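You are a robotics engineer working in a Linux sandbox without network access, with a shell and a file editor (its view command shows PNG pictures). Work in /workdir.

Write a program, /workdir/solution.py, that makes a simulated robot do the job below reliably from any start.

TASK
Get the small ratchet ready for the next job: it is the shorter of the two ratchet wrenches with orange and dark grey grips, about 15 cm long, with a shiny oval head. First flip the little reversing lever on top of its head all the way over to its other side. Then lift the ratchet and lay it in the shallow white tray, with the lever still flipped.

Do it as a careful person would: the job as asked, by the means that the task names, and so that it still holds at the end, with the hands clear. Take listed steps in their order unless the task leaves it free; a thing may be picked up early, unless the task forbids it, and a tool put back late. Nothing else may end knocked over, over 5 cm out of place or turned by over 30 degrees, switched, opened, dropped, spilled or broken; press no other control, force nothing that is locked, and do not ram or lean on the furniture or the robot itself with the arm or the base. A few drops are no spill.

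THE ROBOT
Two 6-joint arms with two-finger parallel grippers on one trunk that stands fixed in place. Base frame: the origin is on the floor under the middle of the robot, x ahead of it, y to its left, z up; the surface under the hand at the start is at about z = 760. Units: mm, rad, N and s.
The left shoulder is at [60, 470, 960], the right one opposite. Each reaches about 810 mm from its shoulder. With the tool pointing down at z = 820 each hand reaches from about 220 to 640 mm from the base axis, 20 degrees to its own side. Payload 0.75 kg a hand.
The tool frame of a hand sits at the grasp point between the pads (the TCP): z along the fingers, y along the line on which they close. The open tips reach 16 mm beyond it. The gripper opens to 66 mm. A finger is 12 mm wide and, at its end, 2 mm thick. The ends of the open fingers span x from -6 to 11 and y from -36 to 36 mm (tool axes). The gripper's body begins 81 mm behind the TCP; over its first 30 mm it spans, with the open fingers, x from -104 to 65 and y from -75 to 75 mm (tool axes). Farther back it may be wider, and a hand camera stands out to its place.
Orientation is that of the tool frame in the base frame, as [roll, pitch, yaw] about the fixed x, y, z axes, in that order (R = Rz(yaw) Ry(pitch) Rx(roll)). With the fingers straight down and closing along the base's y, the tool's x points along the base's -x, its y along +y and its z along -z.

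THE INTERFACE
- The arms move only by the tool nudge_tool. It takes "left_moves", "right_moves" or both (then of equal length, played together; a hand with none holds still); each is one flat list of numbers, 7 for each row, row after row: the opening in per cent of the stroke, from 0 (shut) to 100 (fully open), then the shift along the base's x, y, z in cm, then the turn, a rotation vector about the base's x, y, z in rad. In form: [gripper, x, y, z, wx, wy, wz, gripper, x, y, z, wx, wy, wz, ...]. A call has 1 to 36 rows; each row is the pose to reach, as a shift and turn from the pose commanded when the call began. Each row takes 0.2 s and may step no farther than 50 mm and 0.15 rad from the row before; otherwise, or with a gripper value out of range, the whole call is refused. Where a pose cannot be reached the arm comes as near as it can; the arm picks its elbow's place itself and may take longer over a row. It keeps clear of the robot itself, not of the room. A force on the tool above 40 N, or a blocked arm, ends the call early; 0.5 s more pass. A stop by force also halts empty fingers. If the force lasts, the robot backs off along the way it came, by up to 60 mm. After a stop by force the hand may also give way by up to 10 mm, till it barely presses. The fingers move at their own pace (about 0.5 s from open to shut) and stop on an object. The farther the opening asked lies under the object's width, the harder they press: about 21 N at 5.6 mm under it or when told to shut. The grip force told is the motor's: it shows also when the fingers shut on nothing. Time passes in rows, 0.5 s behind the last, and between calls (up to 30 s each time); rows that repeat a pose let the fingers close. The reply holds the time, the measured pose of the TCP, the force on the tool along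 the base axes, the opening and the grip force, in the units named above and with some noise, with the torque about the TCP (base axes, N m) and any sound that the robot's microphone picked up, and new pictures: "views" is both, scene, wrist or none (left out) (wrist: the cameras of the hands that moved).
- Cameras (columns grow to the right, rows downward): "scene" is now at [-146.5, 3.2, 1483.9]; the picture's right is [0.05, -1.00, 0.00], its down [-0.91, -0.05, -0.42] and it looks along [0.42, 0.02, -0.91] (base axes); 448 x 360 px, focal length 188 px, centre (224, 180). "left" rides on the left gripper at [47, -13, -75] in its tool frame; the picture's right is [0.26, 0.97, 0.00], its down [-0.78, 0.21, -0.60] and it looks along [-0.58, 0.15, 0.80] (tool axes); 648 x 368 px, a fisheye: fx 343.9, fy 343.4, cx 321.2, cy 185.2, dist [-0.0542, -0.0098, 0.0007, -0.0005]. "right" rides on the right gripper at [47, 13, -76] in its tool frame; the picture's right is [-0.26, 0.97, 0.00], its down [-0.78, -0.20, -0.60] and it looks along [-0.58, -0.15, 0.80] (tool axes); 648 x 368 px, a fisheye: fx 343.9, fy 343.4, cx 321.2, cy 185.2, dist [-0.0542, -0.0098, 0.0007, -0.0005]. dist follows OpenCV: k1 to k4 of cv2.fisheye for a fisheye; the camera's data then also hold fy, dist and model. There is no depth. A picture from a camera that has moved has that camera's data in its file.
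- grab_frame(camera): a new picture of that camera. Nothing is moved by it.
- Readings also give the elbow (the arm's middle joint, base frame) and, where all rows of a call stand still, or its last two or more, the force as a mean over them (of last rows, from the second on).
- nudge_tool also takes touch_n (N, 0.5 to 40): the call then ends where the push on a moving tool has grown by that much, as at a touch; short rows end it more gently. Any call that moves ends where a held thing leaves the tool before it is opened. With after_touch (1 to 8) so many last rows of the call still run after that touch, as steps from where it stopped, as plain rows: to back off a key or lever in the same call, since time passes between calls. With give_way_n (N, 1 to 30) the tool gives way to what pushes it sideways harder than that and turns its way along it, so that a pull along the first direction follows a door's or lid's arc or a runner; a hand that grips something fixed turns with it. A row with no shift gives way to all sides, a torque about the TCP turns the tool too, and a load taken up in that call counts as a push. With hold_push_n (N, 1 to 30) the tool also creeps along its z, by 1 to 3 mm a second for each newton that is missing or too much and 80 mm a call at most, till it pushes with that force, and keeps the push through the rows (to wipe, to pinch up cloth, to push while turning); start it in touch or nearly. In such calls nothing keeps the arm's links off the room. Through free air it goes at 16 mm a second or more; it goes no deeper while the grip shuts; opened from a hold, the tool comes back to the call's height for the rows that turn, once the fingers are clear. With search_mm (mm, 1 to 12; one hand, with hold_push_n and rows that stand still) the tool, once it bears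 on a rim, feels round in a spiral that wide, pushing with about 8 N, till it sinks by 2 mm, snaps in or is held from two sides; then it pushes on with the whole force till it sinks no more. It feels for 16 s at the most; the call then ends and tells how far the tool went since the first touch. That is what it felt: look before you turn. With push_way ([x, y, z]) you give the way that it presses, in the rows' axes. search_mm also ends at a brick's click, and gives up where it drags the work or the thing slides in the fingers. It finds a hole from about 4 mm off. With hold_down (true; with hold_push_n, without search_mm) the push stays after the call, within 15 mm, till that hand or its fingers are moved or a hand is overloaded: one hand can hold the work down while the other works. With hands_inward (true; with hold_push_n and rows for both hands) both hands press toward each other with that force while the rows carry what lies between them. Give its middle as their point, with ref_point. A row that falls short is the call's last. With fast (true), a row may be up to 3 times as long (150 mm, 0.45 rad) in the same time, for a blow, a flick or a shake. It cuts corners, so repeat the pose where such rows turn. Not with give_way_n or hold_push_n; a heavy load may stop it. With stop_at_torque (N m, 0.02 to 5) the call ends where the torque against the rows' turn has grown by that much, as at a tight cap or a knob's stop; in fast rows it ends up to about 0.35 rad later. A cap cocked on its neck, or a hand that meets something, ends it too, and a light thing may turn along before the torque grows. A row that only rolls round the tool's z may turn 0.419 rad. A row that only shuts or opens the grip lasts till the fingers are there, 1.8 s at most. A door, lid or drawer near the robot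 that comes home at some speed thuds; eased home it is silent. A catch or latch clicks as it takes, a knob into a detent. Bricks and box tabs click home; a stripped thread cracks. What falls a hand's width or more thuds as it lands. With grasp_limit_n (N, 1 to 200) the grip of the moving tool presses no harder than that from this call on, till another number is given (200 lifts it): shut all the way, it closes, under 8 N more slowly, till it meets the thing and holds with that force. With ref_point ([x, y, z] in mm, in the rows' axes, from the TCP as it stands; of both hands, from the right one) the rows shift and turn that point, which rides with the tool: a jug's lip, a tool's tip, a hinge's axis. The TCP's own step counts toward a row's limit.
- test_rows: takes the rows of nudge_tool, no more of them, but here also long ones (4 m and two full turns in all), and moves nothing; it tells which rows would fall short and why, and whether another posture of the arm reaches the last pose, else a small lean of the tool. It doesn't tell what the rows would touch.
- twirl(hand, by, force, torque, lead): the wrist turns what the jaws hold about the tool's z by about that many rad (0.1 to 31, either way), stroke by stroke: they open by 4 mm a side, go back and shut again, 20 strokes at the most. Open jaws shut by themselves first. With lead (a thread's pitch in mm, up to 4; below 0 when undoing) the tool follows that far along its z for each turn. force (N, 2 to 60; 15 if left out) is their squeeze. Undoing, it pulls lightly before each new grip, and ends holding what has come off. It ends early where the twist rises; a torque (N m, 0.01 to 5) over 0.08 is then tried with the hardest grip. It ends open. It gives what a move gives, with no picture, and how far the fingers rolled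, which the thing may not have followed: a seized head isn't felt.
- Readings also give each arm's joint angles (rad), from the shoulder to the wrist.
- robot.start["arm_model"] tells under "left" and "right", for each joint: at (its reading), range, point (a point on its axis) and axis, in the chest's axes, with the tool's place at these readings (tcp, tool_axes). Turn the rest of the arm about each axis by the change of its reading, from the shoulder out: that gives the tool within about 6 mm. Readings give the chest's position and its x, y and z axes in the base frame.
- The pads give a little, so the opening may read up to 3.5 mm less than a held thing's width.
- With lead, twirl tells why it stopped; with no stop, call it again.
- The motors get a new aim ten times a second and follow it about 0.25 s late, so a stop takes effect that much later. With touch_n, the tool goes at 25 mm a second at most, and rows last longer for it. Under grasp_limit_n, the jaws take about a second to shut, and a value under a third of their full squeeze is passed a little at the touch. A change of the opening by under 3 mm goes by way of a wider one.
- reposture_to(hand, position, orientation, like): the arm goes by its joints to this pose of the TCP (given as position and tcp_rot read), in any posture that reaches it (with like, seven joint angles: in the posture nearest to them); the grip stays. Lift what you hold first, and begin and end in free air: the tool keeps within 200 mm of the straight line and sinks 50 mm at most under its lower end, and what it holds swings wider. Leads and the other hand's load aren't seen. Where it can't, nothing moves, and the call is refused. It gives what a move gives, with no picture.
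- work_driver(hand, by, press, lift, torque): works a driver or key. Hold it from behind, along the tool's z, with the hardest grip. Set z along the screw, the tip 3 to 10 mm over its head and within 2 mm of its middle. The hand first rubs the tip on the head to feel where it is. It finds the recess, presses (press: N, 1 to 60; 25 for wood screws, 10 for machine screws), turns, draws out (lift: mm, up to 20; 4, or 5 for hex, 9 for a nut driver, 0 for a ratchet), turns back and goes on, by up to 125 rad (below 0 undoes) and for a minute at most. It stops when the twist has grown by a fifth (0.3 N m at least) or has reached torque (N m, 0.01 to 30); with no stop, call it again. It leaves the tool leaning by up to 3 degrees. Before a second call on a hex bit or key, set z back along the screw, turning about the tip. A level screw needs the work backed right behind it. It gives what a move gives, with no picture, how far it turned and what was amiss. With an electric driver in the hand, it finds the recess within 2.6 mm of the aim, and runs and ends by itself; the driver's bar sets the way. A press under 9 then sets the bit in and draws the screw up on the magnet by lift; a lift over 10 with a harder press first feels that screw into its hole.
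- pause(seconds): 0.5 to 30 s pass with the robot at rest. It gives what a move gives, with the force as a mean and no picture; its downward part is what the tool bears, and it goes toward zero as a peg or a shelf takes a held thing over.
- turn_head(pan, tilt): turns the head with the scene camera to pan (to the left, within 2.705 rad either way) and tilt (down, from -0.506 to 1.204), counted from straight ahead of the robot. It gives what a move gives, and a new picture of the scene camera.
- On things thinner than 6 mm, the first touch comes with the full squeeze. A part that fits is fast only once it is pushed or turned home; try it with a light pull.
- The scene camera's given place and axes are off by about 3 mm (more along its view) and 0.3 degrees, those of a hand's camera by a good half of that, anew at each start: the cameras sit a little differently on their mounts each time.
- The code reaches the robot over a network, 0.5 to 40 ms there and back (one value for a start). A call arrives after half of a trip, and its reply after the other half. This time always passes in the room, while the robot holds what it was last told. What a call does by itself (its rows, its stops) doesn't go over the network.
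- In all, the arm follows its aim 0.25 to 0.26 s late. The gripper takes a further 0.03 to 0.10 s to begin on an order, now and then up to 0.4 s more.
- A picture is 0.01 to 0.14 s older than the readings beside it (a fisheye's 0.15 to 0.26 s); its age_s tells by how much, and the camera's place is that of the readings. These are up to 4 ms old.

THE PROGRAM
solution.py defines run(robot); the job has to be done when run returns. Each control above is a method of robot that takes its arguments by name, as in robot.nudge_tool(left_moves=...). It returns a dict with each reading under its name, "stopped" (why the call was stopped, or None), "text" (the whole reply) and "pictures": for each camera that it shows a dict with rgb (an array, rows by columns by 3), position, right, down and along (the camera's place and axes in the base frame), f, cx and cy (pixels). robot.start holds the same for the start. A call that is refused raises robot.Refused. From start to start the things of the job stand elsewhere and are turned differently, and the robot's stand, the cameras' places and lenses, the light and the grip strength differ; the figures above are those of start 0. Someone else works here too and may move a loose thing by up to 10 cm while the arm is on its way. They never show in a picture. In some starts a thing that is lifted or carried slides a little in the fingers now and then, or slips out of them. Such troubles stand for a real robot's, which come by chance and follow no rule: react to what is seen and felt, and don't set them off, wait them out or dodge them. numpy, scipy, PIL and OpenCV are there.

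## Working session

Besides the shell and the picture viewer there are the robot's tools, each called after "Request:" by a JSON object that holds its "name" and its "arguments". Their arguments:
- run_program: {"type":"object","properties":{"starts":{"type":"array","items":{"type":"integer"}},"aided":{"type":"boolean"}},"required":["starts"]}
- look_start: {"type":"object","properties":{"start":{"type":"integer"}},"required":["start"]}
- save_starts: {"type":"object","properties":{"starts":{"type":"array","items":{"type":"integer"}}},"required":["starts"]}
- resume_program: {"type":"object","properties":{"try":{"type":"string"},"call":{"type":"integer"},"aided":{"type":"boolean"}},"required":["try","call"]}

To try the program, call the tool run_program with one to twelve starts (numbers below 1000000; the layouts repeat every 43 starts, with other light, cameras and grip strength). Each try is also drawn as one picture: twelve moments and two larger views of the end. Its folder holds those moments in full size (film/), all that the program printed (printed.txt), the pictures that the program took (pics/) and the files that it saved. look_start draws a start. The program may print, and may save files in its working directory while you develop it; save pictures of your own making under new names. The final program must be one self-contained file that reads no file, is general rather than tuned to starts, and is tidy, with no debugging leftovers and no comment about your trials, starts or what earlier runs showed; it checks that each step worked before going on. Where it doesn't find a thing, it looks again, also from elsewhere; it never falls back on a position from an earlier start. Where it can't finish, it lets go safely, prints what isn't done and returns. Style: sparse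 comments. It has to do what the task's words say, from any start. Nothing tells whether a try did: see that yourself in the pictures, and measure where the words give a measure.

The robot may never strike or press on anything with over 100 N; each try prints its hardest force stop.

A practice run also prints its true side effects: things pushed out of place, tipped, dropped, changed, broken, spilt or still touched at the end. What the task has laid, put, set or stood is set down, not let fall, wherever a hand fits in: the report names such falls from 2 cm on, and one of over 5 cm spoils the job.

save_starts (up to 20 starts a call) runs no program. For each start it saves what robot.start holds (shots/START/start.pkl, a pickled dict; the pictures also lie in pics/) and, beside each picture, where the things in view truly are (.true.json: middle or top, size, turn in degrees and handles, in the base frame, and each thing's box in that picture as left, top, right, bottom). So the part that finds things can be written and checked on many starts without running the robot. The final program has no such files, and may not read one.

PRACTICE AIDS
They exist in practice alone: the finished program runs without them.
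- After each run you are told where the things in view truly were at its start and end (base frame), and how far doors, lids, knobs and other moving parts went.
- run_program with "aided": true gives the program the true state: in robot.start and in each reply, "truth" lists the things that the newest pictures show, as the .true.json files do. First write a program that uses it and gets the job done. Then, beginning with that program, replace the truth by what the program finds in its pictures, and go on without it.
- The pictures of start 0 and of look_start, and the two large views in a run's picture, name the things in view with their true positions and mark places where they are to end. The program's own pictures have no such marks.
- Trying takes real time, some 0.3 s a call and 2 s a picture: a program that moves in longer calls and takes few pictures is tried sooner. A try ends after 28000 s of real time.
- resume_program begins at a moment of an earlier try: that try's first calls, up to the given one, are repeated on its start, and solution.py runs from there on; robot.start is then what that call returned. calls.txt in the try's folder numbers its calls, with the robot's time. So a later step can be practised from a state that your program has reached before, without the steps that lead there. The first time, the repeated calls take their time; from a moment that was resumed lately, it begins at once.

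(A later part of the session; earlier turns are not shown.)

View /workdir/tmp/m.png

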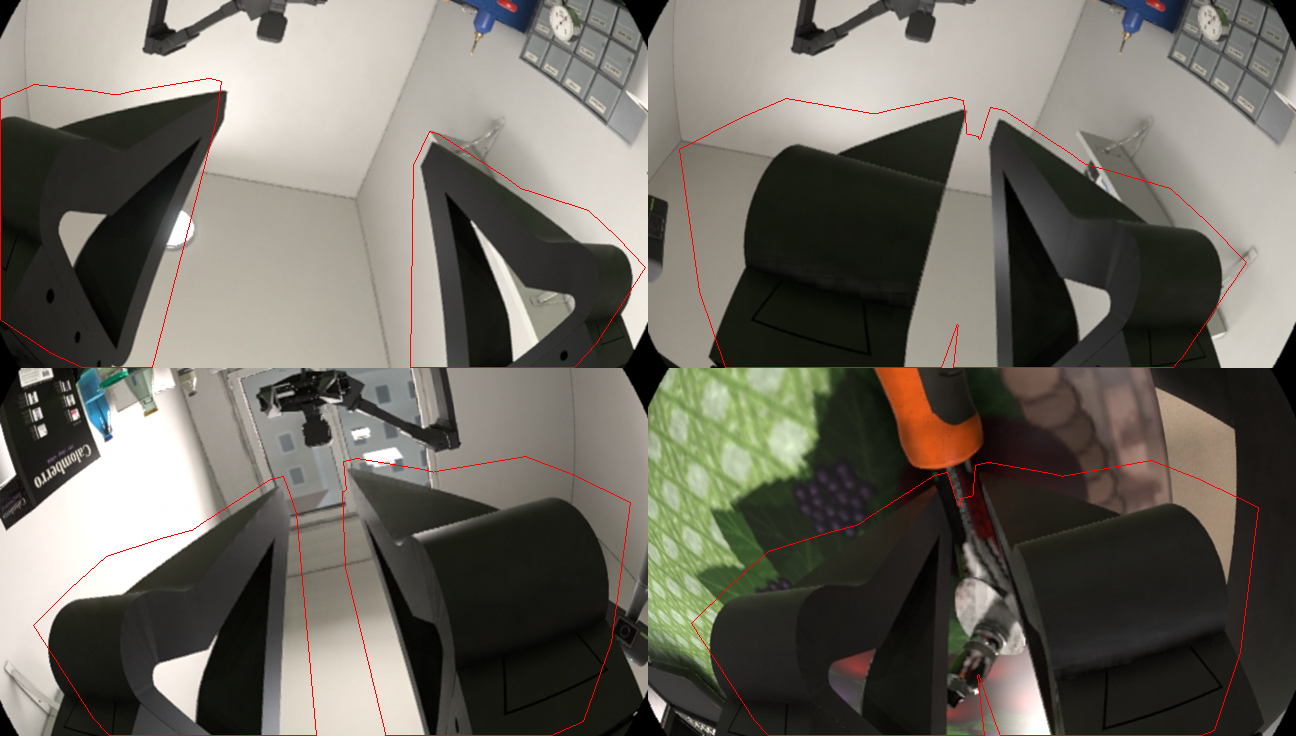

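```bash
cd /workdir/dev; ls -la; cat head.py kinc.py cam.py
```

```text
total 176
drwxr-xr-x 2 agent agent  4096 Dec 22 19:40 .
drwxr-xr-x 8 agent agent  4096 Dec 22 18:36 ..
-rw-r--r-- 1 agent agent  3244 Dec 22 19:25 arm0.py
-rw-r--r-- 1 agent agent  1922 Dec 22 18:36 base0.py
-rw-r--r-- 1 agent agent  6728 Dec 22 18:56 base1.py
-rw-r--r-- 1 agent agent  1915 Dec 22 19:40 cam.py
-rw-r--r-- 1 agent agent   986 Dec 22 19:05 data.py
-rw-r--r-- 1 agent agent   938 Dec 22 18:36 e1.py
-rw-r--r-- 1 agent agent  1063 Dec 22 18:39 e2.py
-rw-r--r-- 1 agent agent  1799 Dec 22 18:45 e3.py
-rw-r--r-- 1 agent agent  1686 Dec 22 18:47 e4.py
-rw-r--r-- 1 agent agent  2021 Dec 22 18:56 e5.py
-rw-r--r-- 1 agent agent  1465 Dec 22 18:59 e6.py
-rw-r--r-- 1 agent agent   982 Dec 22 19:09 e7.py
-rw-r--r-- 1 agent agent  2580 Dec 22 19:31 e8.py
-rw-r--r-- 1 agent agent   843 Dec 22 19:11 f1.py
-rw-r--r-- 1 agent agent  2863 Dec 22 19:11 f2.py
-rw-r--r-- 1 agent agent   740 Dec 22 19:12 f3.py
-rw-r--r-- 1 agent agent  2044 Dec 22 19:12 fing.py
-rw-r--r-- 1 agent agent  1788 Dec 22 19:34 g1.py
-rw-r--r-- 1 agent agent  1290 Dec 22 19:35 g2.py
-rw-r--r-- 1 agent agent  2399 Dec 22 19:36 g3.py
-rw-r--r-- 1 agent agent  3788 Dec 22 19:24 grip.py
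-rw-r--r-- 1 agent agent   595 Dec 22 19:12 h1.py
-rw-r--r-- 1 agent agent  1085 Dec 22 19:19 h2.py
-rw-r--r-- 1 agent agent   853 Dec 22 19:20 h3.py
-rw-r--r-- 1 agent agent  2004 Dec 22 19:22 h4.py
-rw-r--r-- 1 agent agent   668 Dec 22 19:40 head.py
-rw-r--r-- 1 agent agent  1701 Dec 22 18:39 kin.py
-rw-r--r-- 1 agent agent  1701 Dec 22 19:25 kinc.py
-rw-r--r-- 1 agent agent   726 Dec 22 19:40 lib.py
-rw-r--r-- 1 agent agent   800 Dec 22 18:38 mont.py
-rw-r--r-- 1 agent agent  2643 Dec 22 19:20 plate.py
-rw-r--r-- 1 agent agent  2706 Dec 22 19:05 plate0.py
-rw-r--r-- 1 agent agent   822 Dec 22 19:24 r1.py
-rw-r--r-- 1 agent agent   772 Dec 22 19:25 spy.py
-rw-r--r-- 1 agent agent   599 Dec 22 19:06 t1.py
-rw-r--r-- 1 agent agent   690 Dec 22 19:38 t2.py
-rw-r--r-- 1 agent agent  1105 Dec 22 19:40 t3.py
-rw-r--r-- 1 agent agent 12500 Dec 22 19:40 vis.py
import copy

import cv2
import numpy as np
from scipy import ndimage as ndi
from scipy.spatial.transform import Rotation as Rot

UP = np.array([0, 0, 1.])
STROKE = 66.
TABLE = 760.
RIM = TABLE + 22


class Trouble(Exception):
    pass


def unit(v):
    v = np.asarray(v, float)
    return v / np.linalg.norm(v)


def rv(v):
    return cv2.Rodrigues(np.asarray(v, float))[0]


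def logr(R):
    return Rot.from_matrix(R).as_rotvec()


def frame(z, x):
    z = unit(z)
    x = unit(x - np.dot(x, z) * z)
    return np.column_stack([x, np.cross(z, x), z])


def join(a, b):
    return a[0] + a[1] @ b[0], a[1] @ b[1]


def inverse(a):
    return -a[1].T @ a[0], a[1].T


class Kin:
    """Forward and inverse kinematics of one arm, six joints."""
    USED = [0, 1, 3, 4, 5, 6]

    def __init__(self, start, side):
        m = start['arm_model'][side]
        C, c = np.array(start['chest axes']).T, np.array(start['chest position'])
        self.at = np.array(m['at'])[self.USED]
        self.lo, self.hi = np.array(m['range'])[self.USED].T
        self.point = np.array(m['point'])[self.USED] @ C.T + c
        self.axis = np.array([unit(C @ m['axis'][i]) for i in self.USED])
        self.tcp = C @ m['tcp'] + c
        self.R = Rot.from_matrix(C @ np.array(m['tool_axes']).T).as_matrix()

    def chain(self, q):
        R, t, pts, axs = np.eye(3), np.zeros(3), [], []
        for p, a, d in zip(self.point, self.axis, q - self.at):
            pts.append(R @ p + t)
            axs.append(R @ a)
            S = rv(a * d)
            t, R = t + R @ (p - S @ p), R @ S
        return R @ self.tcp + t, R @ self.R, np.array(pts), np.array(axs)

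    def fk(self, q):
        return self.chain(q)[:2]

    def jac(self, q):
        p, _, pts, axs = self.chain(q)
        return np.vstack([np.cross(axs, p - pts).T, axs.T])

    def ik(self, p, R, q):
        q = np.array(q, float)
        W = np.array([1, 1, 1, 200, 200, 200.])
        for _ in range(60):
            p1, R1, pts, axs = self.chain(q)
            e = np.r_[p - p1, logr(R @ R1.T)] * W
            if np.abs(e).max() < 0.01:
                return q
            J = np.vstack([np.cross(axs, p1 - pts).T, axs.T]) * W[:, None]
            d = np.linalg.solve(J.T @ J + 4 * np.eye(6), J.T @ e)
            q = np.clip(q + d * min(1, 0.4 / np.abs(d).max()), self.lo - 0.3, self.hi + 0.3)
        return None
class Cam:
    """A picture with its camera: position p and axes R (right, down, along) in some frame."""

    def __init__(self, pic):
        self.rgb = np.ascontiguousarray(pic['rgb'][:, :, :3])
        self.p = np.array(pic['position'], float)
        self.R = Rot.from_matrix(np.column_stack([pic['right'], pic['down'], pic['along']])).as_matrix()
        self.f = np.array([pic['f'], pic.get('fy', pic['f'])], float)
        self.c = np.array([pic['cx'], pic['cy']], float)
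        self.k = np.array(pic['dist'], float) if pic.get('model') == 'fisheye' else None
        self.hidden = np.zeros(self.rgb.shape[:2], bool)

    def bend(self, t):
        s = t * t
        return t * (1 + s * (self.k[0] + s * (self.k[1] + s * (self.k[2] + s * self.k[3]))))

    def project(self, P):
        X = (np.asarray(P, float) - self.p) @ self.R
        if self.k is None:
            return X[..., :2] / np.maximum(X[..., 2:], 1e-6) * self.f + self.c
        r = np.maximum(np.hypot(X[..., 0], X[..., 1]), 1e-9)
        t = np.minimum(np.arctan2(r, X[..., 2]), 1.6)
        return X[..., :2] * (self.bend(t) / r)[..., None] * self.f + self.c

    def ray(self, uv):
        m = (np.asarray(uv, float) - self.c) / self.f
        r = np.maximum(np.hypot(m[..., 0], m[..., 1]), 1e-9)
        if self.k is None:
            t = np.arctan(r)
        else:
            t = r.copy()
            for _ in range(8):
                t = np.minimum(t + r - self.bend(t), 1.6)
        return np.concatenate([m * (np.sin(t) / r)[..., None], np.cos(t)[..., None]], -1) @ self.R.T

    def on_plane(self, uv, z):
        d = self.ray(uv)
        return self.p + d * ((z - self.p[2]) / np.minimum(d[..., 2], -1e-3))[..., None]

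    def within(self, p, R):
        """The same picture with the camera's place given in the frame (p, R)."""
        c = copy.copy(self)
        c.p, c.R = R.T @ (self.p - p), R.T @ self.R
        return c
```

```bash
cd /workdir/dev; cat vis.py arm0.py
```

```text
# ---------------------------------------------------------------- fitting tools

def grid(*axes):
    return np.stack(np.meshgrid(*axes, indexing='ij'), -1).reshape(-1, len(axes))


def sample(img, uv):
    return ndi.map_coordinates(img, [uv[..., 1], uv[..., 0]], order=1, mode='nearest')


def soft(d):
    return 0.5 - 0.5 * np.tanh(d)


def tame(r, scale):
    return r / (1 + (r / scale) ** 2) ** 0.25


def corner(a, b, r):
    """Signed distance to the quadrant a < 0, b < 0, rounded by r."""
    return np.hypot(np.maximum(a + r, 0), np.maximum(b + r, 0)) + np.minimum(np.maximum(a, b) + r, 0) - r


def fit_pose(residual, pose, about, spread, prior=None, rounds=12):
    """Damped Gauss-Newton on a pose; spread says how far it may lie from the prior, in the prior's axes."""
    prior = prior or pose
    about, steps = np.array(about, float), np.array([0.15, 0.15, 0.15, 0.015, 0.008, 0.008])

    def moved(pose, d):
        R = pose[1] @ rv(d[3:])
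        return pose[0] + pose[1] @ (about + d[:3]) - R @ about, R

    def cost(pose):
        p, R = join(inverse(prior), pose)
        return np.r_[residual(pose), np.r_[p + R @ about - about, logr(R)] / spread]

    r, damp = cost(pose), 1e-3
    for _ in range(rounds):
        J = np.array([cost(moved(pose, e)) - cost(moved(pose, -e)) for e in np.diag(steps)]).T / 2
        H = J.T @ J
        for _ in range(6):
            d = -np.linalg.solve(H + damp * np.diag(np.diag(H) + 1e-9), J.T @ r)
            trial = moved(pose, d * steps)
            r1 = cost(trial)
            if r1 @ r1 < r @ r:
                pose, r, damp = trial, r1, damp / 4
                break
            damp *= 8
        else:
            break
        if np.abs(d).max() < 0.15:
            break
    return pose


# ---------------------------------------------------------------- the hand's own fingers

# Tool frame, with y counted outward from the finger's inner face.
TIP = np.array([8.5, 0, 16])
FINGER_EDGES = np.array([[[8.5, 0.1, 16], [-1.5, 0.1, 16]],
                         [[-1.5, 0.1, 16], [-14.3, 3.6, -20]],
                         [[8.5, 1.3, 16], [10.8, 9.4, 1.3]]])
FINGER_HULLS = ([[10, -1, 17], [10, 3, 17], [-3, -1, 17], [-32, -1, -55], [17, -1, -30], [17, 30, -30], [-32, 35, -55]],
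                [[22, -1, -26], [22, 32, -26], [26, -1, -50], [26, 36, -50], [-20, -1, -60], [-20, 40, -60]])


def finger_mask(cam, width):
    mask = np.zeros(cam.rgb.shape[:2], 'u1')
    for hull in FINGER_HULLS:
        for side in (-1, 1):
            P = (np.array(hull) + [0, width / 2, 0]) * [1, side, 1]
            uv = cam.project((P[:, None] + P[None]).reshape(-1, 3) / 2)
            cv2.fillConvexPoly(mask, cv2.convexHull(np.round(uv).astype('i4')), 1)
    return mask > 0


def finger_score(cam, width, shifts, blur):
    """How well the fingers' outline fits the picture, for each shift of the camera on its mount."""
    gy, gx = np.gradient(np.sqrt(cv2.GaussianBlur(cam.rgb.astype('f4').mean(2), (0, 0), blur) + 5))
    t = np.linspace(0.15, 0.85, 10)[:, None]
    scores = []
    for side in (-1, 1):
        for k, (a, b) in enumerate(FINGER_EDGES):
            if k < 2 and width / 2 - side * cam.p[1] < 6:
                continue
            P = (a + t * (b - a) + [0, width / 2, 0]) * [1, side, 1]
            uv = cam.project(P)
            n = np.gradient(uv, axis=0)[:, ::-1] * [1, -1]
            n /= np.linalg.norm(n, axis=1)[:, None]
            n *= np.sign(((uv - cam.project([3, side * (width / 2 + 3), 5])) * n).sum())
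            U = uv + np.tensordot(shifts, np.array([cam.project(P - e) - uv for e in np.eye(3)]), 1)
            slope = (sample(gx, U) * n[:, 0] + sample(gy, U) * n[:, 1]) * blur
            scores.append(np.log1p(np.maximum(slope, 0) / 0.15).mean(1))
    return np.mean(scores, 0)


def mount_shift(views):
    """Where the camera truly sits on its mount, from views (camera in the tool frame, opening) of the fingers."""
    best = np.zeros(3)
    for reach, step, blur in ((6, 0.5, 1.5), (1, 0.125, 0.8)):
        s = np.arange(-reach, reach + 0.01, step)
        shifts = best + grid(s, s, s * 1.5) @ views[0][0].R.T
        score = np.mean([finger_score(cam, width, shifts, blur) for cam, width in views], 0)
        best = shifts[np.argmax(score - 0.001 * (shifts ** 2).sum(1))]
    return best


# ---------------------------------------------------------------- the ratchet

# Ratchet frame: origin in the middle of the head, x toward the tail, z toward the socket; the lever is on -z.
BALANCE = np.array([48., 0, 0])
MIDDLE = np.array([59.3, 0, 0])
ORANGE = np.array([82., 0, 0])
PIVOT = np.array([14.2, 0, -5.65])
AXIS_HEIGHT = 11.


def orangeness(rgb):
    r, g, b = np.moveaxis(rgb.astype('f4'), -1, 0)
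    return np.minimum(r - g, 1.8 * (g - b)) / (r + 35)


def grip_distance(origin, rays, pose):
    """For each ray, about how far it passes outside the orange collar, stripes and tail dots."""
    o, d = (origin - pose[0]) @ pose[1], rays @ pose[1]
    side = np.maximum(np.hypot(d[:, 1], d[:, 2]), 0.1)
    t = (-(d[:, 1:] @ o[1:]) / side ** 2)[:, None] + np.linspace(-11.5, 11.5, 14) / side[:, None]
    x, y, z = (o[i] + t * d[:, i, None] for i in range(3))
    rho = np.hypot(y, z)
    radius = np.interp(x, [63, 68, 78, 92, 106, 118, 126, 131.3], [9.1, 9.7, 9.5, 10.3, 10.6, 9.0, 5.8, 2])
    solid = np.minimum(np.maximum(corner(rho - radius, 60.8 - x, 3.8), x - 131.3), np.maximum(rho - 5.5, x - 63))
    low, n = solid.min(1), np.arange(len(solid))
    i = np.maximum((solid <= np.maximum(low, 0)[:, None]).argmax(1), 1)
    w = np.clip(solid[n, i] / np.minimum(solid[n, i] - solid[n, i - 1], -1e-6), 0, 1)
    x, y, z, rho = (v[n, i] * (1 - w) + v[n, i - 1] * w for v in (x, y, z, rho))
    wide = 10 * np.arctan2(np.abs(y), np.abs(z)) - np.interp(x, [70, 105], [6.5, 7])
    paint = np.where(x < 85, -corner(-wide, 72 - x, 5.8), corner(wide, x - 106.4, 5.2))
    paint = np.minimum(paint, np.hypot(x - 124.5, y) - 4.3)
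    shank = np.where(x < 63, np.maximum(60.8 - x, 0) - (rho - 5.5), -9)
    return np.maximum(np.maximum(low, paint), shank)


def fit_grip(cam, pose, spread, margins=(14, 6), rounds=10):
    """Fits the grip to the orange in the picture; gives the pose and the overlap of the two (0 to 1)."""
    prior, size, orange = pose, cam.rgb.shape[1::-1], orangeness(cam.rgb)
    for margin in margins:
        box = cam.project(pose[0] + grid([50, 80, 105, 135], [-11 - margin, 11 + margin], [-11, 11]) @ pose[1].T)
        lo, hi = (np.clip(v, 0, size).astype(int) for v in (box.min(0) - 8, box.max(0) + 8))
        if (hi - lo).min() < 4:
            return pose, 0.
        stride = max(1, int(np.sqrt(np.prod(hi - lo) / (1200 if margin > 8 else 3500))))
        uv = grid(np.arange(lo[0], hi[0], stride), np.arange(lo[1], hi[1], stride))
        uv = uv[~cam.hidden[uv[:, 1], uv[:, 0]]]
        rays = cam.ray(uv)
        near = grip_distance(cam.p, rays, pose) < margin
        if near.sum() < 30:
            return pose, 0.
        rays, seen = rays[near], orange[uv[near, 1], uv[near, 0]]
        seen = np.clip((seen / max(np.percentile(seen, 95), 0.33) - 0.25) / 0.45, 0, 1)
        pixel = np.linalg.norm(pose[0] + pose[1] @ ORANGE - cam.p) / cam.f[0]
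        blur = 2. if margin > 8 else pixel * stride ** 0.5
        pose = fit_pose(lambda at: tame(soft(grip_distance(cam.p, rays, at) / blur) - seen, 0.4),
                        pose, ORANGE, spread, prior, rounds)
    drawn = grip_distance(cam.p, rays, pose) < 0
    return pose, (drawn & (seen > 0.5)).sum() / max((drawn | (seen > 0.5)).sum(), 40)


def orange_spots(cam, level, area):
    """Middle and direction of each orange patch whose area on the table (mm2) could be that of the grip."""
    labels, count = ndi.label(orangeness(cam.rgb) > level)
    spots = []
    for k, box in enumerate(ndi.find_objects(labels), 1):
        uv = np.argwhere(labels[box] == k)[:, ::-1] + [box[1].start, box[0].start]
        if len(uv) < 3 or cam.ray(uv.mean(0))[2] > -0.35:
            continue
        P = cam.on_plane(uv, TABLE + AXIS_HEIGHT + 6)[:, :2]
        middle = P.mean(0)
        if area[0] < len(uv) * (np.linalg.norm(np.r_[middle, TABLE] - cam.p) / cam.f[0]) ** 2 < area[1]:
            spots.append((middle, np.linalg.eigh(np.cov(P.T))[1][:, 1]))
    return spots


def lying(point, at, direction, roll):
    """The pose of a ratchet that lies level, with its given point above the place at."""
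    R = frame(UP, np.r_[direction[:2], 0]) @ rv([roll, 0, 0])
    return np.r_[at[:2], TABLE + AXIS_HEIGHT] - R @ point, R


def roll_of(pose):
    return np.arctan2(pose[1][2, 1], pose[1][2, 2])


def find_ratchet(cam, near, reach):
    """The small ratchet on the table, in a hand camera's picture (base frame), or None."""
    found = []
    spots = [s for s in orange_spots(cam, 0.27, (130, 1500)) if np.linalg.norm(s[0] - near[:2]) < reach]
    for middle, direction in sorted(spots, key=lambda s: np.linalg.norm(s[0] - near[:2]))[:3]:
        tries = [fit_grip(cam, lying(ORANGE, middle, way * direction, roll), [12, 12, 12, 1, 0.1, 0.1], (14,), 5)
                 for way in (1, -1) for roll in (-0.5, 0.5, 1.57)]
        for pose, _ in sorted(tries, key=lambda t: -t[1])[:2]:
            pose, overlap = fit_grip(cam, pose, [12, 12, 12, 1, 0.05, 0.05])
            height = (pose[0] + pose[1] @ ORANGE)[2] - TABLE - AXIS_HEIGHT
            if overlap > 0.72 and abs(height) < 15 + 0.1 * (cam.p[2] - TABLE) and abs(pose[1][2, 0]) < 0.3:
                found.append((overlap, pose))
    if not found:
        return None
    p, R = max(found, key=lambda f: f[0])[1]
    # The grip looks alike from both faces. It rests with the socket up or, on its side, a little downward.
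    if R[2, 2] < -0.45 or 0 < R[2, 2] < 0.45:
        R = R * [1, -1, -1]
    return p, R


# ---------------------------------------------------------------- the tray

def paleness(cam):
    """How much each pixel looks like the white tray, and whether it tells anything."""
    rgb = cv2.GaussianBlur(cam.rgb.astype('f4'), (0, 0), 0.7 if cam.k is None else 2.5)
    r, g, b = np.moveaxis(rgb, -1, 0)
    tint = np.maximum(np.abs((2 * g - r - b) / (r + g + b + 1) - 0.01), (r - b) / (r + g + b + 1) - 0.07)
    return soft((tint - 0.085) / 0.025) * soft((62 - rgb.mean(2)) / 12), ~cam.hidden


def tray_distance(origin, rays, pose):
    o, d = (origin - pose[0]) @ pose[1], rays @ pose[1]
    far = []
    for z, half in ((0, (95, 55)), (-11, (92, 52)), (-21, (89, 49))):
        xy = o[:2] + d[:, :2] * ((z - o[2]) / np.minimum(d[:, 2], -0.05))[:, None]
        far.append(corner(*(np.abs(xy) - half).T, 10))
    return np.min(far, 0)


def find_tray(cam, near, reach):
    """The pose of the tray's rim (x along its length) in a picture in the base frame, or None."""
    mm, (pale, known) = 3., paleness(cam)
    s = np.arange(-reach - 135, reach + 136, mm)
    P = np.stack([*np.meshgrid(near[0] + s, near[1] + s), np.full((len(s), len(s)), RIM)], -1)
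    uv = cam.project(P).astype('f4')
    weight = cv2.remap(known.astype('f4'), uv, None, cv2.INTER_LINEAR)
    flat = (2 * cv2.remap(pale, uv, None, cv2.INTER_LINEAR) - 1) * weight
    u, v = np.meshgrid(*[np.arange(-45, 46) * mm] * 2)
    best = (-9,)
    for yaw in np.arange(0, np.pi, np.pi / 45):
        c, n = np.cos(yaw), np.sin(yaw)
        d = corner(np.abs(c * u + n * v) - 95, np.abs(c * v - n * u) - 55, 10)
        bands = [b.astype('f4') / b.sum() for b in (d < -2, (d > 4) & (d < 22))]
        inner, outer = (cv2.matchTemplate(flat, b, cv2.TM_CCORR) / (cv2.matchTemplate(weight, b, cv2.TM_CCORR) + 0.15)
                        for b in bands)
        j, i = np.unravel_index((inner - outer).argmax(), inner.shape)
        best = max(best, (inner[j, i] - outer[j, i], yaw, j, i))
    match, yaw, j, i = best
    if match < 0.9:
        return None
    pose = prior = P[j + 45, i + 45], rv([0, 0, yaw])
    uv = grid(*(np.arange(0, n, 1 if cam.k is None else 4) for n in pale.shape[::-1]))
    uv = uv[known[uv[:, 1], uv[:, 0]]]
    rays, seen = cam.ray(uv), pale[uv[:, 1], uv[:, 0]]
    spread = [20, 20, 0.2, 0.001, 0.001, 0.2] if cam.k is None else [10, 10, 4, 0.015, 0.015, 0.1]
    for margin, blur in ((25, 5), (12, 2.5)):
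        band = np.abs(tray_distance(cam.p, rays, pose)) < margin
        pose = fit_pose(lambda at: tame(soft(tray_distance(cam.p, rays[band], at) / blur) - seen[band], 0.3),
                        pose, np.zeros(3), spread, prior)
    print('   tray match %.2f' % match)
    return pose


class Arm:
    def __init__(self, job, side):
        self.job, self.side = job, side
        self.kin = Kin(job.last, side)
        self.opening = STROKE
        self.mount = Cam(job.last['pictures'][side]).within(*self.pose)
        self.finger_views = []
        self.shift = np.zeros(3)

    @property
    def pose(self):
        r = self.job.last
        return np.array(r[self.side + '_position']), Rot.from_euler('xyz', r[self.side + '_tcp_rot']).as_matrix()

    @property
    def q(self):
        return np.array(self.job.last[self.side + '_joint angles'])[Kin.USED]

    @property
    def width(self):
        return self.job.last[self.side + '_gripper_width']

    def rows(self, steps, **options):
        rows = [float(v) for d, w in steps for v in (self.opening / STROKE * 100, *(np.asarray(d) / 10), *w)]
        self.job.last = self.job.robot.nudge_tool(**{self.side + '_moves': rows}, **options)
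        return self.job.last['stopped']

    def by(self, shift, turn=(0, 0, 0), step=25., **options):
        shift, turn = np.asarray(shift, float), np.asarray(turn, float)
        n = int(np.clip(np.ceil(max(np.linalg.norm(shift) / step, np.linalg.norm(turn) / 0.12)), 1, 35))
        return self.rows([(shift * min(i, n) / n, turn * min(i, n) / n) for i in range(1, n + 2)], **options)

    def go(self, pose, tries=2, within=2., **options):
        for _ in range(tries):
            p, R = self.pose
            shift, turn = pose[0] - p, logr(pose[1] @ R.T)
            if np.linalg.norm(shift) < within and np.linalg.norm(turn) < 0.02:
                break
            if self.by(shift, turn, **options):
                return True

    def creep(self, target, tries=4):
        """Small exact move by waist and wrist alone; shoulder and elbow stick too much for it."""
        free = [0, 3, 4, 5]
        for _ in range(tries):
            error, q = target - self.pose[0], self.q
            if np.linalg.norm(error) < 0.5:
                break
            J = self.kin.jac(q)[:, free] * np.array([1, 1, 1, 15, 15, 15])[:, None]
            dq = np.zeros(6)
            dq[free] = np.linalg.lstsq(J, np.r_[error, 0, 0, 0], rcond=None)[0]
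            (p0, R0), (p1, R1) = self.kin.fk(q), self.kin.fk(q + dq)
            self.by(p1 - p0, logr(R1 @ R0.T))

    def grip(self, opening, **options):
        self.opening = float(np.clip(opening, 0, STROKE))
        return self.rows([(np.zeros(3), np.zeros(3))] * 2, **options)

    def reposture(self, q):
        p, R = self.kin.fk(q)
        self.job.last = self.job.robot.reposture_to(
            hand=self.side, position=p.tolist(), orientation=Rot.from_matrix(R).as_euler('xyz').tolist(),
            like=np.insert(q, 2, 0).tolist())

    def look(self):
        """A new picture, with the camera placed in the tool frame."""
        cam = Cam(self.job.robot.grab_frame(camera=self.side)['pictures'][self.side])
        cam.p, cam.R = self.mount.p + self.shift, self.mount.R
        return cam

    def calibrate(self, cam):
        cam = copy.copy(cam)
        cam.p = self.mount.p
        self.finger_views.append((cam, self.opening))
        self.shift, score = mount_shift(self.finger_views)
        print('calib', self.side, self.mount.p + self.shift, score)
```

```bash
cd /workdir/dev; cat plate.py e8.py spy.py t3.py lib.py mont.py
```

```text
PLATE_Z = -5.65
PIVOT = np.array([14.3, 0, PLATE_Z])


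def plate_marks(x, y, blur=0.4):
    """Darkness of the ring, the two screw holes and the lever's hub."""
    return (soft((np.abs(np.hypot(x, y) - 5.4) - 0.6) / blur) + soft((np.hypot(x - 9.2, np.abs(y) - 6.5) - 1.2) / blur)
            + soft((np.hypot(x - PIVOT[0], y) - 2.8) / blur))


def plate_used(x, y):
    r, h = np.hypot(x, y), np.hypot(x - PIVOT[0], y)
    return ((r > 4.2) & (r < 8)) | (np.hypot(x - 9.2, np.abs(y) - 6.5) < 2.5) | ((h < 4.5) & (h > 2) & (x < 14))


def log_grey(cam):
    return np.log(cam.rgb.astype('f4').mean(2) + 15)


def search_plate(cam, pose, reach):
    """Looks for the plate's marks round the given pose; gives the better pose and the match."""
    mm = 0.4
    s = np.arange(-reach - 20, reach + 20, mm)
    P = np.stack([*np.meshgrid(s + 4, s), np.full((len(s), len(s)), PLATE_Z)], -1)
    flat = sample(log_grey(cam), cam.project(pose[0] + P @ pose[1].T))
    flat = (flat - cv2.GaussianBlur(flat, (0, 0), 3 / mm)).astype('f4')
    u, v = np.meshgrid(np.arange(-40, 41) * mm, np.arange(-30, 31) * mm)
    best = (-1,)
    for size in 1.05 ** np.arange(-3, 4):
        for turn in (-0.16, -0.08, 0, 0.08, 0.16):
            x, y = (u * np.cos(turn) + v * np.sin(turn)) / size + 4, (v * np.cos(turn) - u * np.sin(turn)) / size
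            used = plate_used(x, y).astype('f4')
            marks = plate_marks(x, y, 0.55)
            marks = ((marks[used > 0].mean() - marks) * used).astype('f4')
            sums = [cv2.matchTemplate(a, b, cv2.TM_CCORR) for a, b in ((flat, marks), (flat, used), (flat ** 2, used))]
            match = sums[0] / np.linalg.norm(marks) / np.sqrt(np.maximum(sums[2] - sums[1] ** 2 / used.sum(), 0) + 1)
            j, i = np.unravel_index(match.argmax(), match.shape)
            best = max(best, (match[j, i], size, turn, j, i))
    match, size, turn, j, i = best
    R = pose[1] @ rv([0, 0, turn])
    middle = cam.p + (pose[0] + pose[1] @ P[j + 30, i + 40] - cam.p) / size
    return (middle - R @ [4, 0, PLATE_Z], R), match


def plate_residual(cam):
    xy = grid(np.arange(-8.5, 15, 0.35), np.arange(-9, 9.01, 0.35))
    x, y = xy[plate_used(*xy.T)].T
    P = np.column_stack([x, y, np.full(len(x), PLATE_Z)])
    shade = np.linalg.qr(np.column_stack([x ** 0, x, y, x * x, x * y, y * y]))[0]
    marks = plate_marks(x, y)
    marks -= shade @ (shade.T @ marks)
    grey = log_grey(cam)

    def residual(pose):
        v = sample(grey, cam.project(pose[0] + P @ pose[1].T))
        v -= shade @ (shade.T @ v)
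        return v * (np.linalg.norm(marks) / (np.linalg.norm(v) + 1e-6)) + marks
    return residual
class Job: pass
LOG=[]
def fit_both(cam, pose, reach):
    pose, match = search_plate(cam, pose, reach)
    f = plate_residual(cam); ab = np.array([9, 0, PLATE_Z])
    x, r = refine(lambda d: np.r_[tame(f(moved(pose, d, ab)), .3), d[3:] / .1], np.array([.1, .1, .2, .02, .02, .01]))
    return moved(pose, x, ab), match, r.std()
def run(robot):
    try: main(Spy(robot))
    finally: pickle.dump(LOG, open('log.pkl', 'wb'))
def main(robot):
    job = Job(); job.robot = robot; job.last = pickle.load(open('/workdir/shots/8/start.pkl', 'rb'))
    L, Rt = Arm(job, 'left'), Arm(job, 'right'); Rt.opening = 0
    job.last = robot.start
    X = unit([-1, -0.035, 0]); N = unit([-0.03, 0.89, 0.45])
    rat = (np.array([360, -13, 973.]) + 5.65 * N, frame(-N, X))
    def tool_at(x, y, h, w):
        R = frame([np.sin(.09), 0, np.cos(.09)], np.array([-1., 0, 0]))
        return PIVOT + [x, y, -h] - R @ [8.5, w / 2, 16], R
    W = 40
    far = join(rat, tool_at(-25, -20, 70, W))
    L.reposture(L.kin.ik(*far, [0.7, 0.3, 1.8, -1.7, -0.8, -0.25]))
    for w in (66, 25, W):
        L.grip(w); L.calibrate(L.look())
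    def see(tag, reach=8):
        nonlocal rat
        cam = L.look(); pose, match, rms = fit_both(cam, join(inverse(L.pose), rat), reach)
        rat = join(L.pose, pose); t = inverse(pose)
        c = t[0] + t[1] @ [8.5, L.opening / 2, 16] - PIVOT
        now = robot.thing('small ratchet reverse lever').get('now')
        print(tag, 'corner', c, 'match %.2f %.2f' % (match, rms), 'rat', rat[0], 'lever', now, 'w', L.width, job.last['left_grip_force'], 'true', robot.thing('small ratchet drive').get('pivot'), robot.thing('small ratchet drive').get('axis'), Rt.pose[0])
        LOG.append(dict(cam=cam.__dict__, pose=pose, tool=L.pose, now=now, tag=tag, truth=robot.truth, w=L.opening))
    see('far', 35)
    for x, y, h in ((-10, -15, 45), (0, -12, 25), (5, -10, 12), (5, -10, 12)):
        L.go(join(rat, tool_at(x, y, h, W)), step=10); see('h%d' % h, 15)
    for h in (7, 2, 0, -1.5, -3, -4.5, -6):
        for k in range(2):
            L.creep(join(rat, tool_at(6, -9, h, W))[0] + (join(rat, tool_at(6, -9, h, W))[1] - L.pose[1]) @ [8.5, W / 2, 16]); see('h%.1f' % h)
        if h > 1: continue
        for y in (-2, 1.6):
            L.grip(W - 2 * (y + 9)); see('  y%.1f' % y)
        L.grip(W); see('open')
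        if LOG[-1]['now'] and LOG[-1]['now'] > 20: break
    L.go(join(rat, tool_at(0, -15, 25, W))); see('away')
    print(robot.thing('small ratchet reverse lever'), robot.thing('small ratchet release button'), robot.thing('small ratchet drive'))


import pickle
np.set_printoptions(precision=2, suppress=True, linewidth=160)
class Spy:
    def __init__(s, robot):
        s.r = robot; s.start = robot.start; s.Refused = robot.Refused; s.log = []; s.truth = robot.start.get('truth', [])
    def __getattr__(s, name):
        def call(**kw):
            r = getattr(s.r, name)(**kw)
            if r.get('truth'): s.truth = r['truth']
            if r['stopped']: print('   STOP', r['stopped'])
            for l in r['text'].split('\n'):
                if any(w in l.lower() for w in ('out of reach', 'sound', 'click', 'thud', 'microphone')): print('   >', l[:200])
            return r
        return call
    def thing(s, name):
        for x in s.truth:
            if x['name'] == name: return x
        return {}
exec(open('lib.py').read())
ims=[]
for f,w in (('005_left',66),('011_left',10),('022_right',20),('080_right',10.5)):
    j=json.load(open(f'../runs/010_start8/pics/{f}.json')); j['rgb']=cv2.imread(f'../runs/010_start8/pics/{f}.png')[:,:,::-1]; c=Cam(j); h=f[4:]; s=start(8)
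    m=Cam(s['pictures'][h]).within(*tool(s,h)); c.p,c.R=m.p,m.R
    im=c.rgb[:,:,::-1].copy(); cs,_=cv2.findContours(finger_mask(c,w).astype('u1'),cv2.RETR_LIST,1); cv2.drawContours(im,cs,-1,(0,0,255),1); ims.append(im)
mont(ims,'../tmp/m.png',2)
for i in range(46):
    s=start(i); r,t=true(i); c=Cam(s['pictures']['scene']); t0=time.time()
    p=find_tray(c,np.array([420,0]),420); t1=time.time()-t0
    a=np.radians(r['yaw']); o=np.array(r['centre'][:2])+23*np.array([np.cos(a),np.sin(a)])
    S=[x for x in orange_spots(c,.2,(60,1500)) if 180<x[0][0]<700 and abs(x[0][1])<500]
    print(i,None if p is None else (p[0][:2]-t['centre'][:2],round(wrap(np.degrees(np.arctan2(p[1][1,0],p[1][0,0]))-t['yaw'],180),1)),'%.1f'%t1,[tuple((x[0]-o).round().astype(int).tolist()) if np.linalg.norm(x[0]-o)<40 else x[0].round() for x in S])
import pickle, json, glob, time, sys
sys.path.insert(0,'/workdir/dev')
from mont import mont
for f in ('head','kinc','cam','vis'): exec(open(f'/workdir/dev/{f}.py').read())
np.set_printoptions(precision=2, suppress=True, linewidth=170)
def tool(s,h): return np.array(s[h+'_position']),Rot.from_euler('xyz',s[h+'_tcp_rot']).as_matrix()
def start(i): return pickle.load(open(f'/workdir/shots/{i}/start.pkl','rb'))
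def true(i):
    T=json.load(open(f'/workdir/shots/{i}/pics/000_scene.true.json'))['things']
    return [x for x in T if x['name']=='small ratchet'][0],[x for x in T if x['name']=='spares tray' and 'centre' in x][0]
def mk(d):
    c=Cam.__new__(Cam); c.__dict__=d; return c
def wrap(a,m=360): return (a+m/2)%m-m/2
import sys, cv2, numpy as np
def mont(files, out, cols=3, scale=1.0):
    ims=[cv2.imread(f) if isinstance(f,str) else f for f in files]
    H=max(i.shape[0] for i in ims); W=max(i.shape[1] for i in ims)
    o=[]
    for f,i in zip(files,ims):
        c=np.zeros((H,W,3),np.uint8); c[:i.shape[0],:i.shape[1]]=i
        if scale!=1: c=cv2.resize(c,None,fx=scale,fy=scale,interpolation=cv2.INTER_CUBIC if scale>1 else cv2.INTER_AREA)
        if isinstance(f,str): cv2.putText(c,'/'.join(f.split('/')[-3::2]),(4,14),0,0.45,(0,255,255),1)
        o.append(c)
    while len(o)%cols: o.append(np.zeros_like(o[0]))
    cv2.imwrite(out,np.vstack([np.hstack(o[i:i+cols]) for i in range(0,len(o),cols)]))
if __name__=='__main__':
    mont(sys.argv[3:],'/workdir/tmp/m.png',int(sys.argv[1]),float(sys.argv[2]))
```

```bash
cd /workdir/dev; sed -i "s|bands = \[b.astype('f4') / b.sum() for|bands = [(b / b.sum()).astype('f4') for|" vis.py; time python3 t3.py 2>&1 | paste - - | cut -c1-220
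```

```text
   tray match 1.49	0 (array([ 6.75, 10.92]), np.float64(2.3)) 0.4 [array([652., 222.]), array([603., 323.]), array([528., 309.]), (10, 12)]
   tray match 1.62	1 (array([ 4.52, -3.38]), np.float64(1.0)) 0.3 [array([699., 266.]), array([572., 345.]), (2, -2), array([330.,  65.])]
   tray match 1.67	2 (array([3.  , 2.42]), np.float64(-0.3)) 0.3 [array([646., 202.]), array([587., 304.]), array([518., 294.]), (4, 0), array([229., -13.])]
   tray match 1.64	3 (array([2.84, 4.08]), np.float64(1.1)) 0.3 [array([643., 314.]), array([587., 411.]), array([522., 402.]), (3, 5)]
   tray match 1.63	4 (array([ 7.87, -4.01]), np.float64(-0.0)) 0.3 [(7, -4)]
   tray match 1.59	5 (array([-1.49,  2.64]), np.float64(0.8)) 0.3 [array([696., 261.]), array([569., 347.]), (0, 6)]
   tray match 1.56	6 (array([5.09, 3.04]), np.float64(0.1)) 0.3 [array([648., 159.]), array([596., 263.]), array([524., 252.]), (4, 2), (-38, -9)]
   tray match 1.65	7 (array([-10.2 ,  -1.46]), np.float64(-0.5)) 0.3 [array([632., 206.]), array([578., 298.]), array([507., 287.]), (-10, -3)]
   tray match 1.65	8 (array([ 7.15, -3.81]), np.float64(-0.3)) 0.3 [array([653., 252.]), array([596., 350.]), array([525., 339.]), (8, -1)]
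   tray match 1.62	9 (array([-1.76,  8.63]), np.float64(-0.4)) 0.3 [array([689., 267.]), array([633., 362.]), array([573., 353.]), (-2, 7)]
   tray match 1.66	10 (array([ 2.08, -5.18]), np.float64(0.1)) 0.3 [array([568., 338.]), (-5, -7)]
   tray match 1.60	11 (array([5.69, 1.14]), np.float64(1.0)) 0.3 [array([653., 310.]), array([600., 409.]), array([527., 398.]), (7, -1)]
   tray match 1.60	12 (array([-0.06,  3.55]), np.float64(1.9)) 0.3 [array([646., 162.]), array([521., 249.]), (4, 7)]
   tray match 1.63	13 (array([-3.81,  1.94]), np.float64(-0.3)) 0.3 [array([643., 108.]), array([515., 193.]), (-5, 0)]
   tray match 1.66	14 (array([1.66, 2.95]), np.float64(0.6)) 0.3 [array([642., 216.]), array([587., 307.]), array([516., 296.]), (-3, 2), array([333.,  65.])]
   tray match 1.60	15 (array([2.76, 6.78]), np.float64(0.4)) 0.3 [array([646., 272.]), array([597., 365.]), array([525., 354.]), (5, 7)]
   tray match 1.64	16 (array([ 7.39, -0.06]), np.float64(-0.3)) 0.3 [array([528., 295.]), (6, 2)]
   tray match 1.68	17 (array([8.94, 1.95]), np.float64(0.3)) 0.3 [array([692., 352.]), array([581., 451.]), (8, 9), array([232.,  23.])]
   tray match 1.50	18 (array([6.68, 5.97]), np.float64(-0.4)) 0.3 [array([649., 315.]), array([576., 304.]), (7, 9)]
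   tray match 1.53	19 (array([ 3.13, -0.96]), np.float64(0.4)) 0.3 [array([695., 409.]), array([622., 398.]), (6, 1), array([ 221., -318.])]
   tray match 1.59	20 (array([ 6.56, 10.88]), np.float64(0.7)) 0.3 [array([579., 364.]), (11, 12)]
   tray match 1.61	21 (array([-0.56, -1.14]), np.float64(0.3)) 0.3 [(2, 4), array([ 216., -383.])]
   tray match 1.48	22 (array([0.91, 3.7 ]), np.float64(0.1)) 0.3 [array([578., 349.]), (5, 2)]
   tray match 1.46	23 (array([1.4 , 6.75]), np.float64(0.0)) 0.3 [array([699., 162.]), array([647., 262.]), array([571., 250.]), (2, 2)]
   tray match 1.62	24 (array([-3.51,  1.05]), np.float64(0.3)) 0.3 [array([690., 158.]), array([565., 242.]), (-11, 9)]
   tray match 1.57	25 (array([0.43, 4.15]), np.float64(-0.4)) 0.4 [array([644., 205.]), array([591., 305.]), array([524., 294.]), (6, -2), array([343.,  54.])]
   tray match 1.43	26 (array([-7.64,  1.87]), np.float64(0.2)) 0.3 [array([560., 243.]), (-5, 5), array([264.,  92.]), array([260.,  79.]), array([262.,  17.]), array([259., -17.]), array([258., -38.]), array([ 207., -46
   tray match 1.51	27 (array([ 4.91, -3.62]), np.float64(0.0)) 0.3 [array([645., 304.]), array([579., 292.]), (5, -1)]
   tray match 1.63	28 (array([-3.98,  0.08]), np.float64(-0.5)) 0.3 [array([689., 155.]), array([633., 251.]), array([567., 241.]), (-6, -3)]
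   tray match 1.57	29 (array([2.82, 2.14]), np.float64(1.0)) 0.3 [(5, -2)]
   tray match 1.68	30 (array([4.  , 6.36]), np.float64(-0.8)) 0.3 [array([571., 352.]), (-1, 5), array([239., 201.])]
   tray match 1.29	31 (array([-0.43, -1.05]), np.float64(1.1)) 0.3 [array([696., 309.]), array([624., 293.]), (-9, -5), array([ 227., -395.])]
   tray match 1.43	32 (array([ 2.01, 14.47]), np.float64(0.5)) 0.3 [array([527., 206.]), (2, 9), array([299., 122.])]
   tray match 1.60	33 (array([-4.33,  6.51]), np.float64(0.7)) 0.3 [array([642., 263.]), array([589., 360.]), array([522., 351.]), (2, 10)]
   tray match 1.55	34 (array([5.  , 0.39]), np.float64(0.4)) 0.3 [array([645., 311.]), (13, 1)]
   tray match 1.61	35 (array([-1.57,  6.33]), np.float64(0.2)) 0.3 [array([646., 213.]), array([589., 311.]), array([521., 300.]), (-2, 2), array([268., 117.])]
   tray match 1.68	36 (array([ 1.34, -5.19]), np.float64(0.4)) 0.3 [array([566., 337.]), (-3, 1), array([ 218., -406.])]
   tray match 1.58	37 (array([-4.83,  2.17]), np.float64(-0.2)) 0.3 [array([640., 256.]), array([570., 246.]), (-3, 4)]
   tray match 1.61	38 (array([5.36, 5.4 ]), np.float64(0.3)) 0.3 [array([646., 164.]), array([594., 261.]), array([524., 249.]), (0, 5)]
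   tray match 1.55	39 (array([ 1.42, -4.98]), np.float64(-0.7)) 0.3 [array([565., 338.]), (0, -5)]
   tray match 1.52	40 (array([-9.33,  5.66]), np.float64(1.7)) 0.3 [array([562., 246.]), array([371., -30.]), array([363.,  28.]), array([335., -32.]), (-9, 2), array([318., -39.]), array([316., -92.]), array([ 300., -11
   tray match 1.59	41 (array([1.38, 9.16]), np.float64(-0.2)) 0.3 [array([694., 310.]), array([623., 298.]), (2, -1), array([319.,  88.]), array([325., -51.]), array([ 259., -458.])]
   tray match 1.57	42 (array([-0.72, -0.75]), np.float64(-2.4)) 0.3 [array([649., 204.]), array([595., 304.]), array([527., 291.]), (4, -4)]
   tray match 1.65	43 (array([2.33, 8.19]), np.float64(1.2)) 0.3 [array([650., 217.]), array([523., 304.]), (4, 10), (-14, -33)]
   tray match 1.61	44 (array([5.84, 0.29]), np.float64(1.0)) 0.3 [array([575., 350.]), (6, 0), (-38, -3)]
   tray match 1.65	45 (array([0.46, 9.3 ]), np.float64(-0.7)) 0.3 [array([644., 215.]), array([591., 314.]), array([521., 303.]), (3, 7)]
real	0m14.880s
user	0m21.502s
sys	0m0.442s
```

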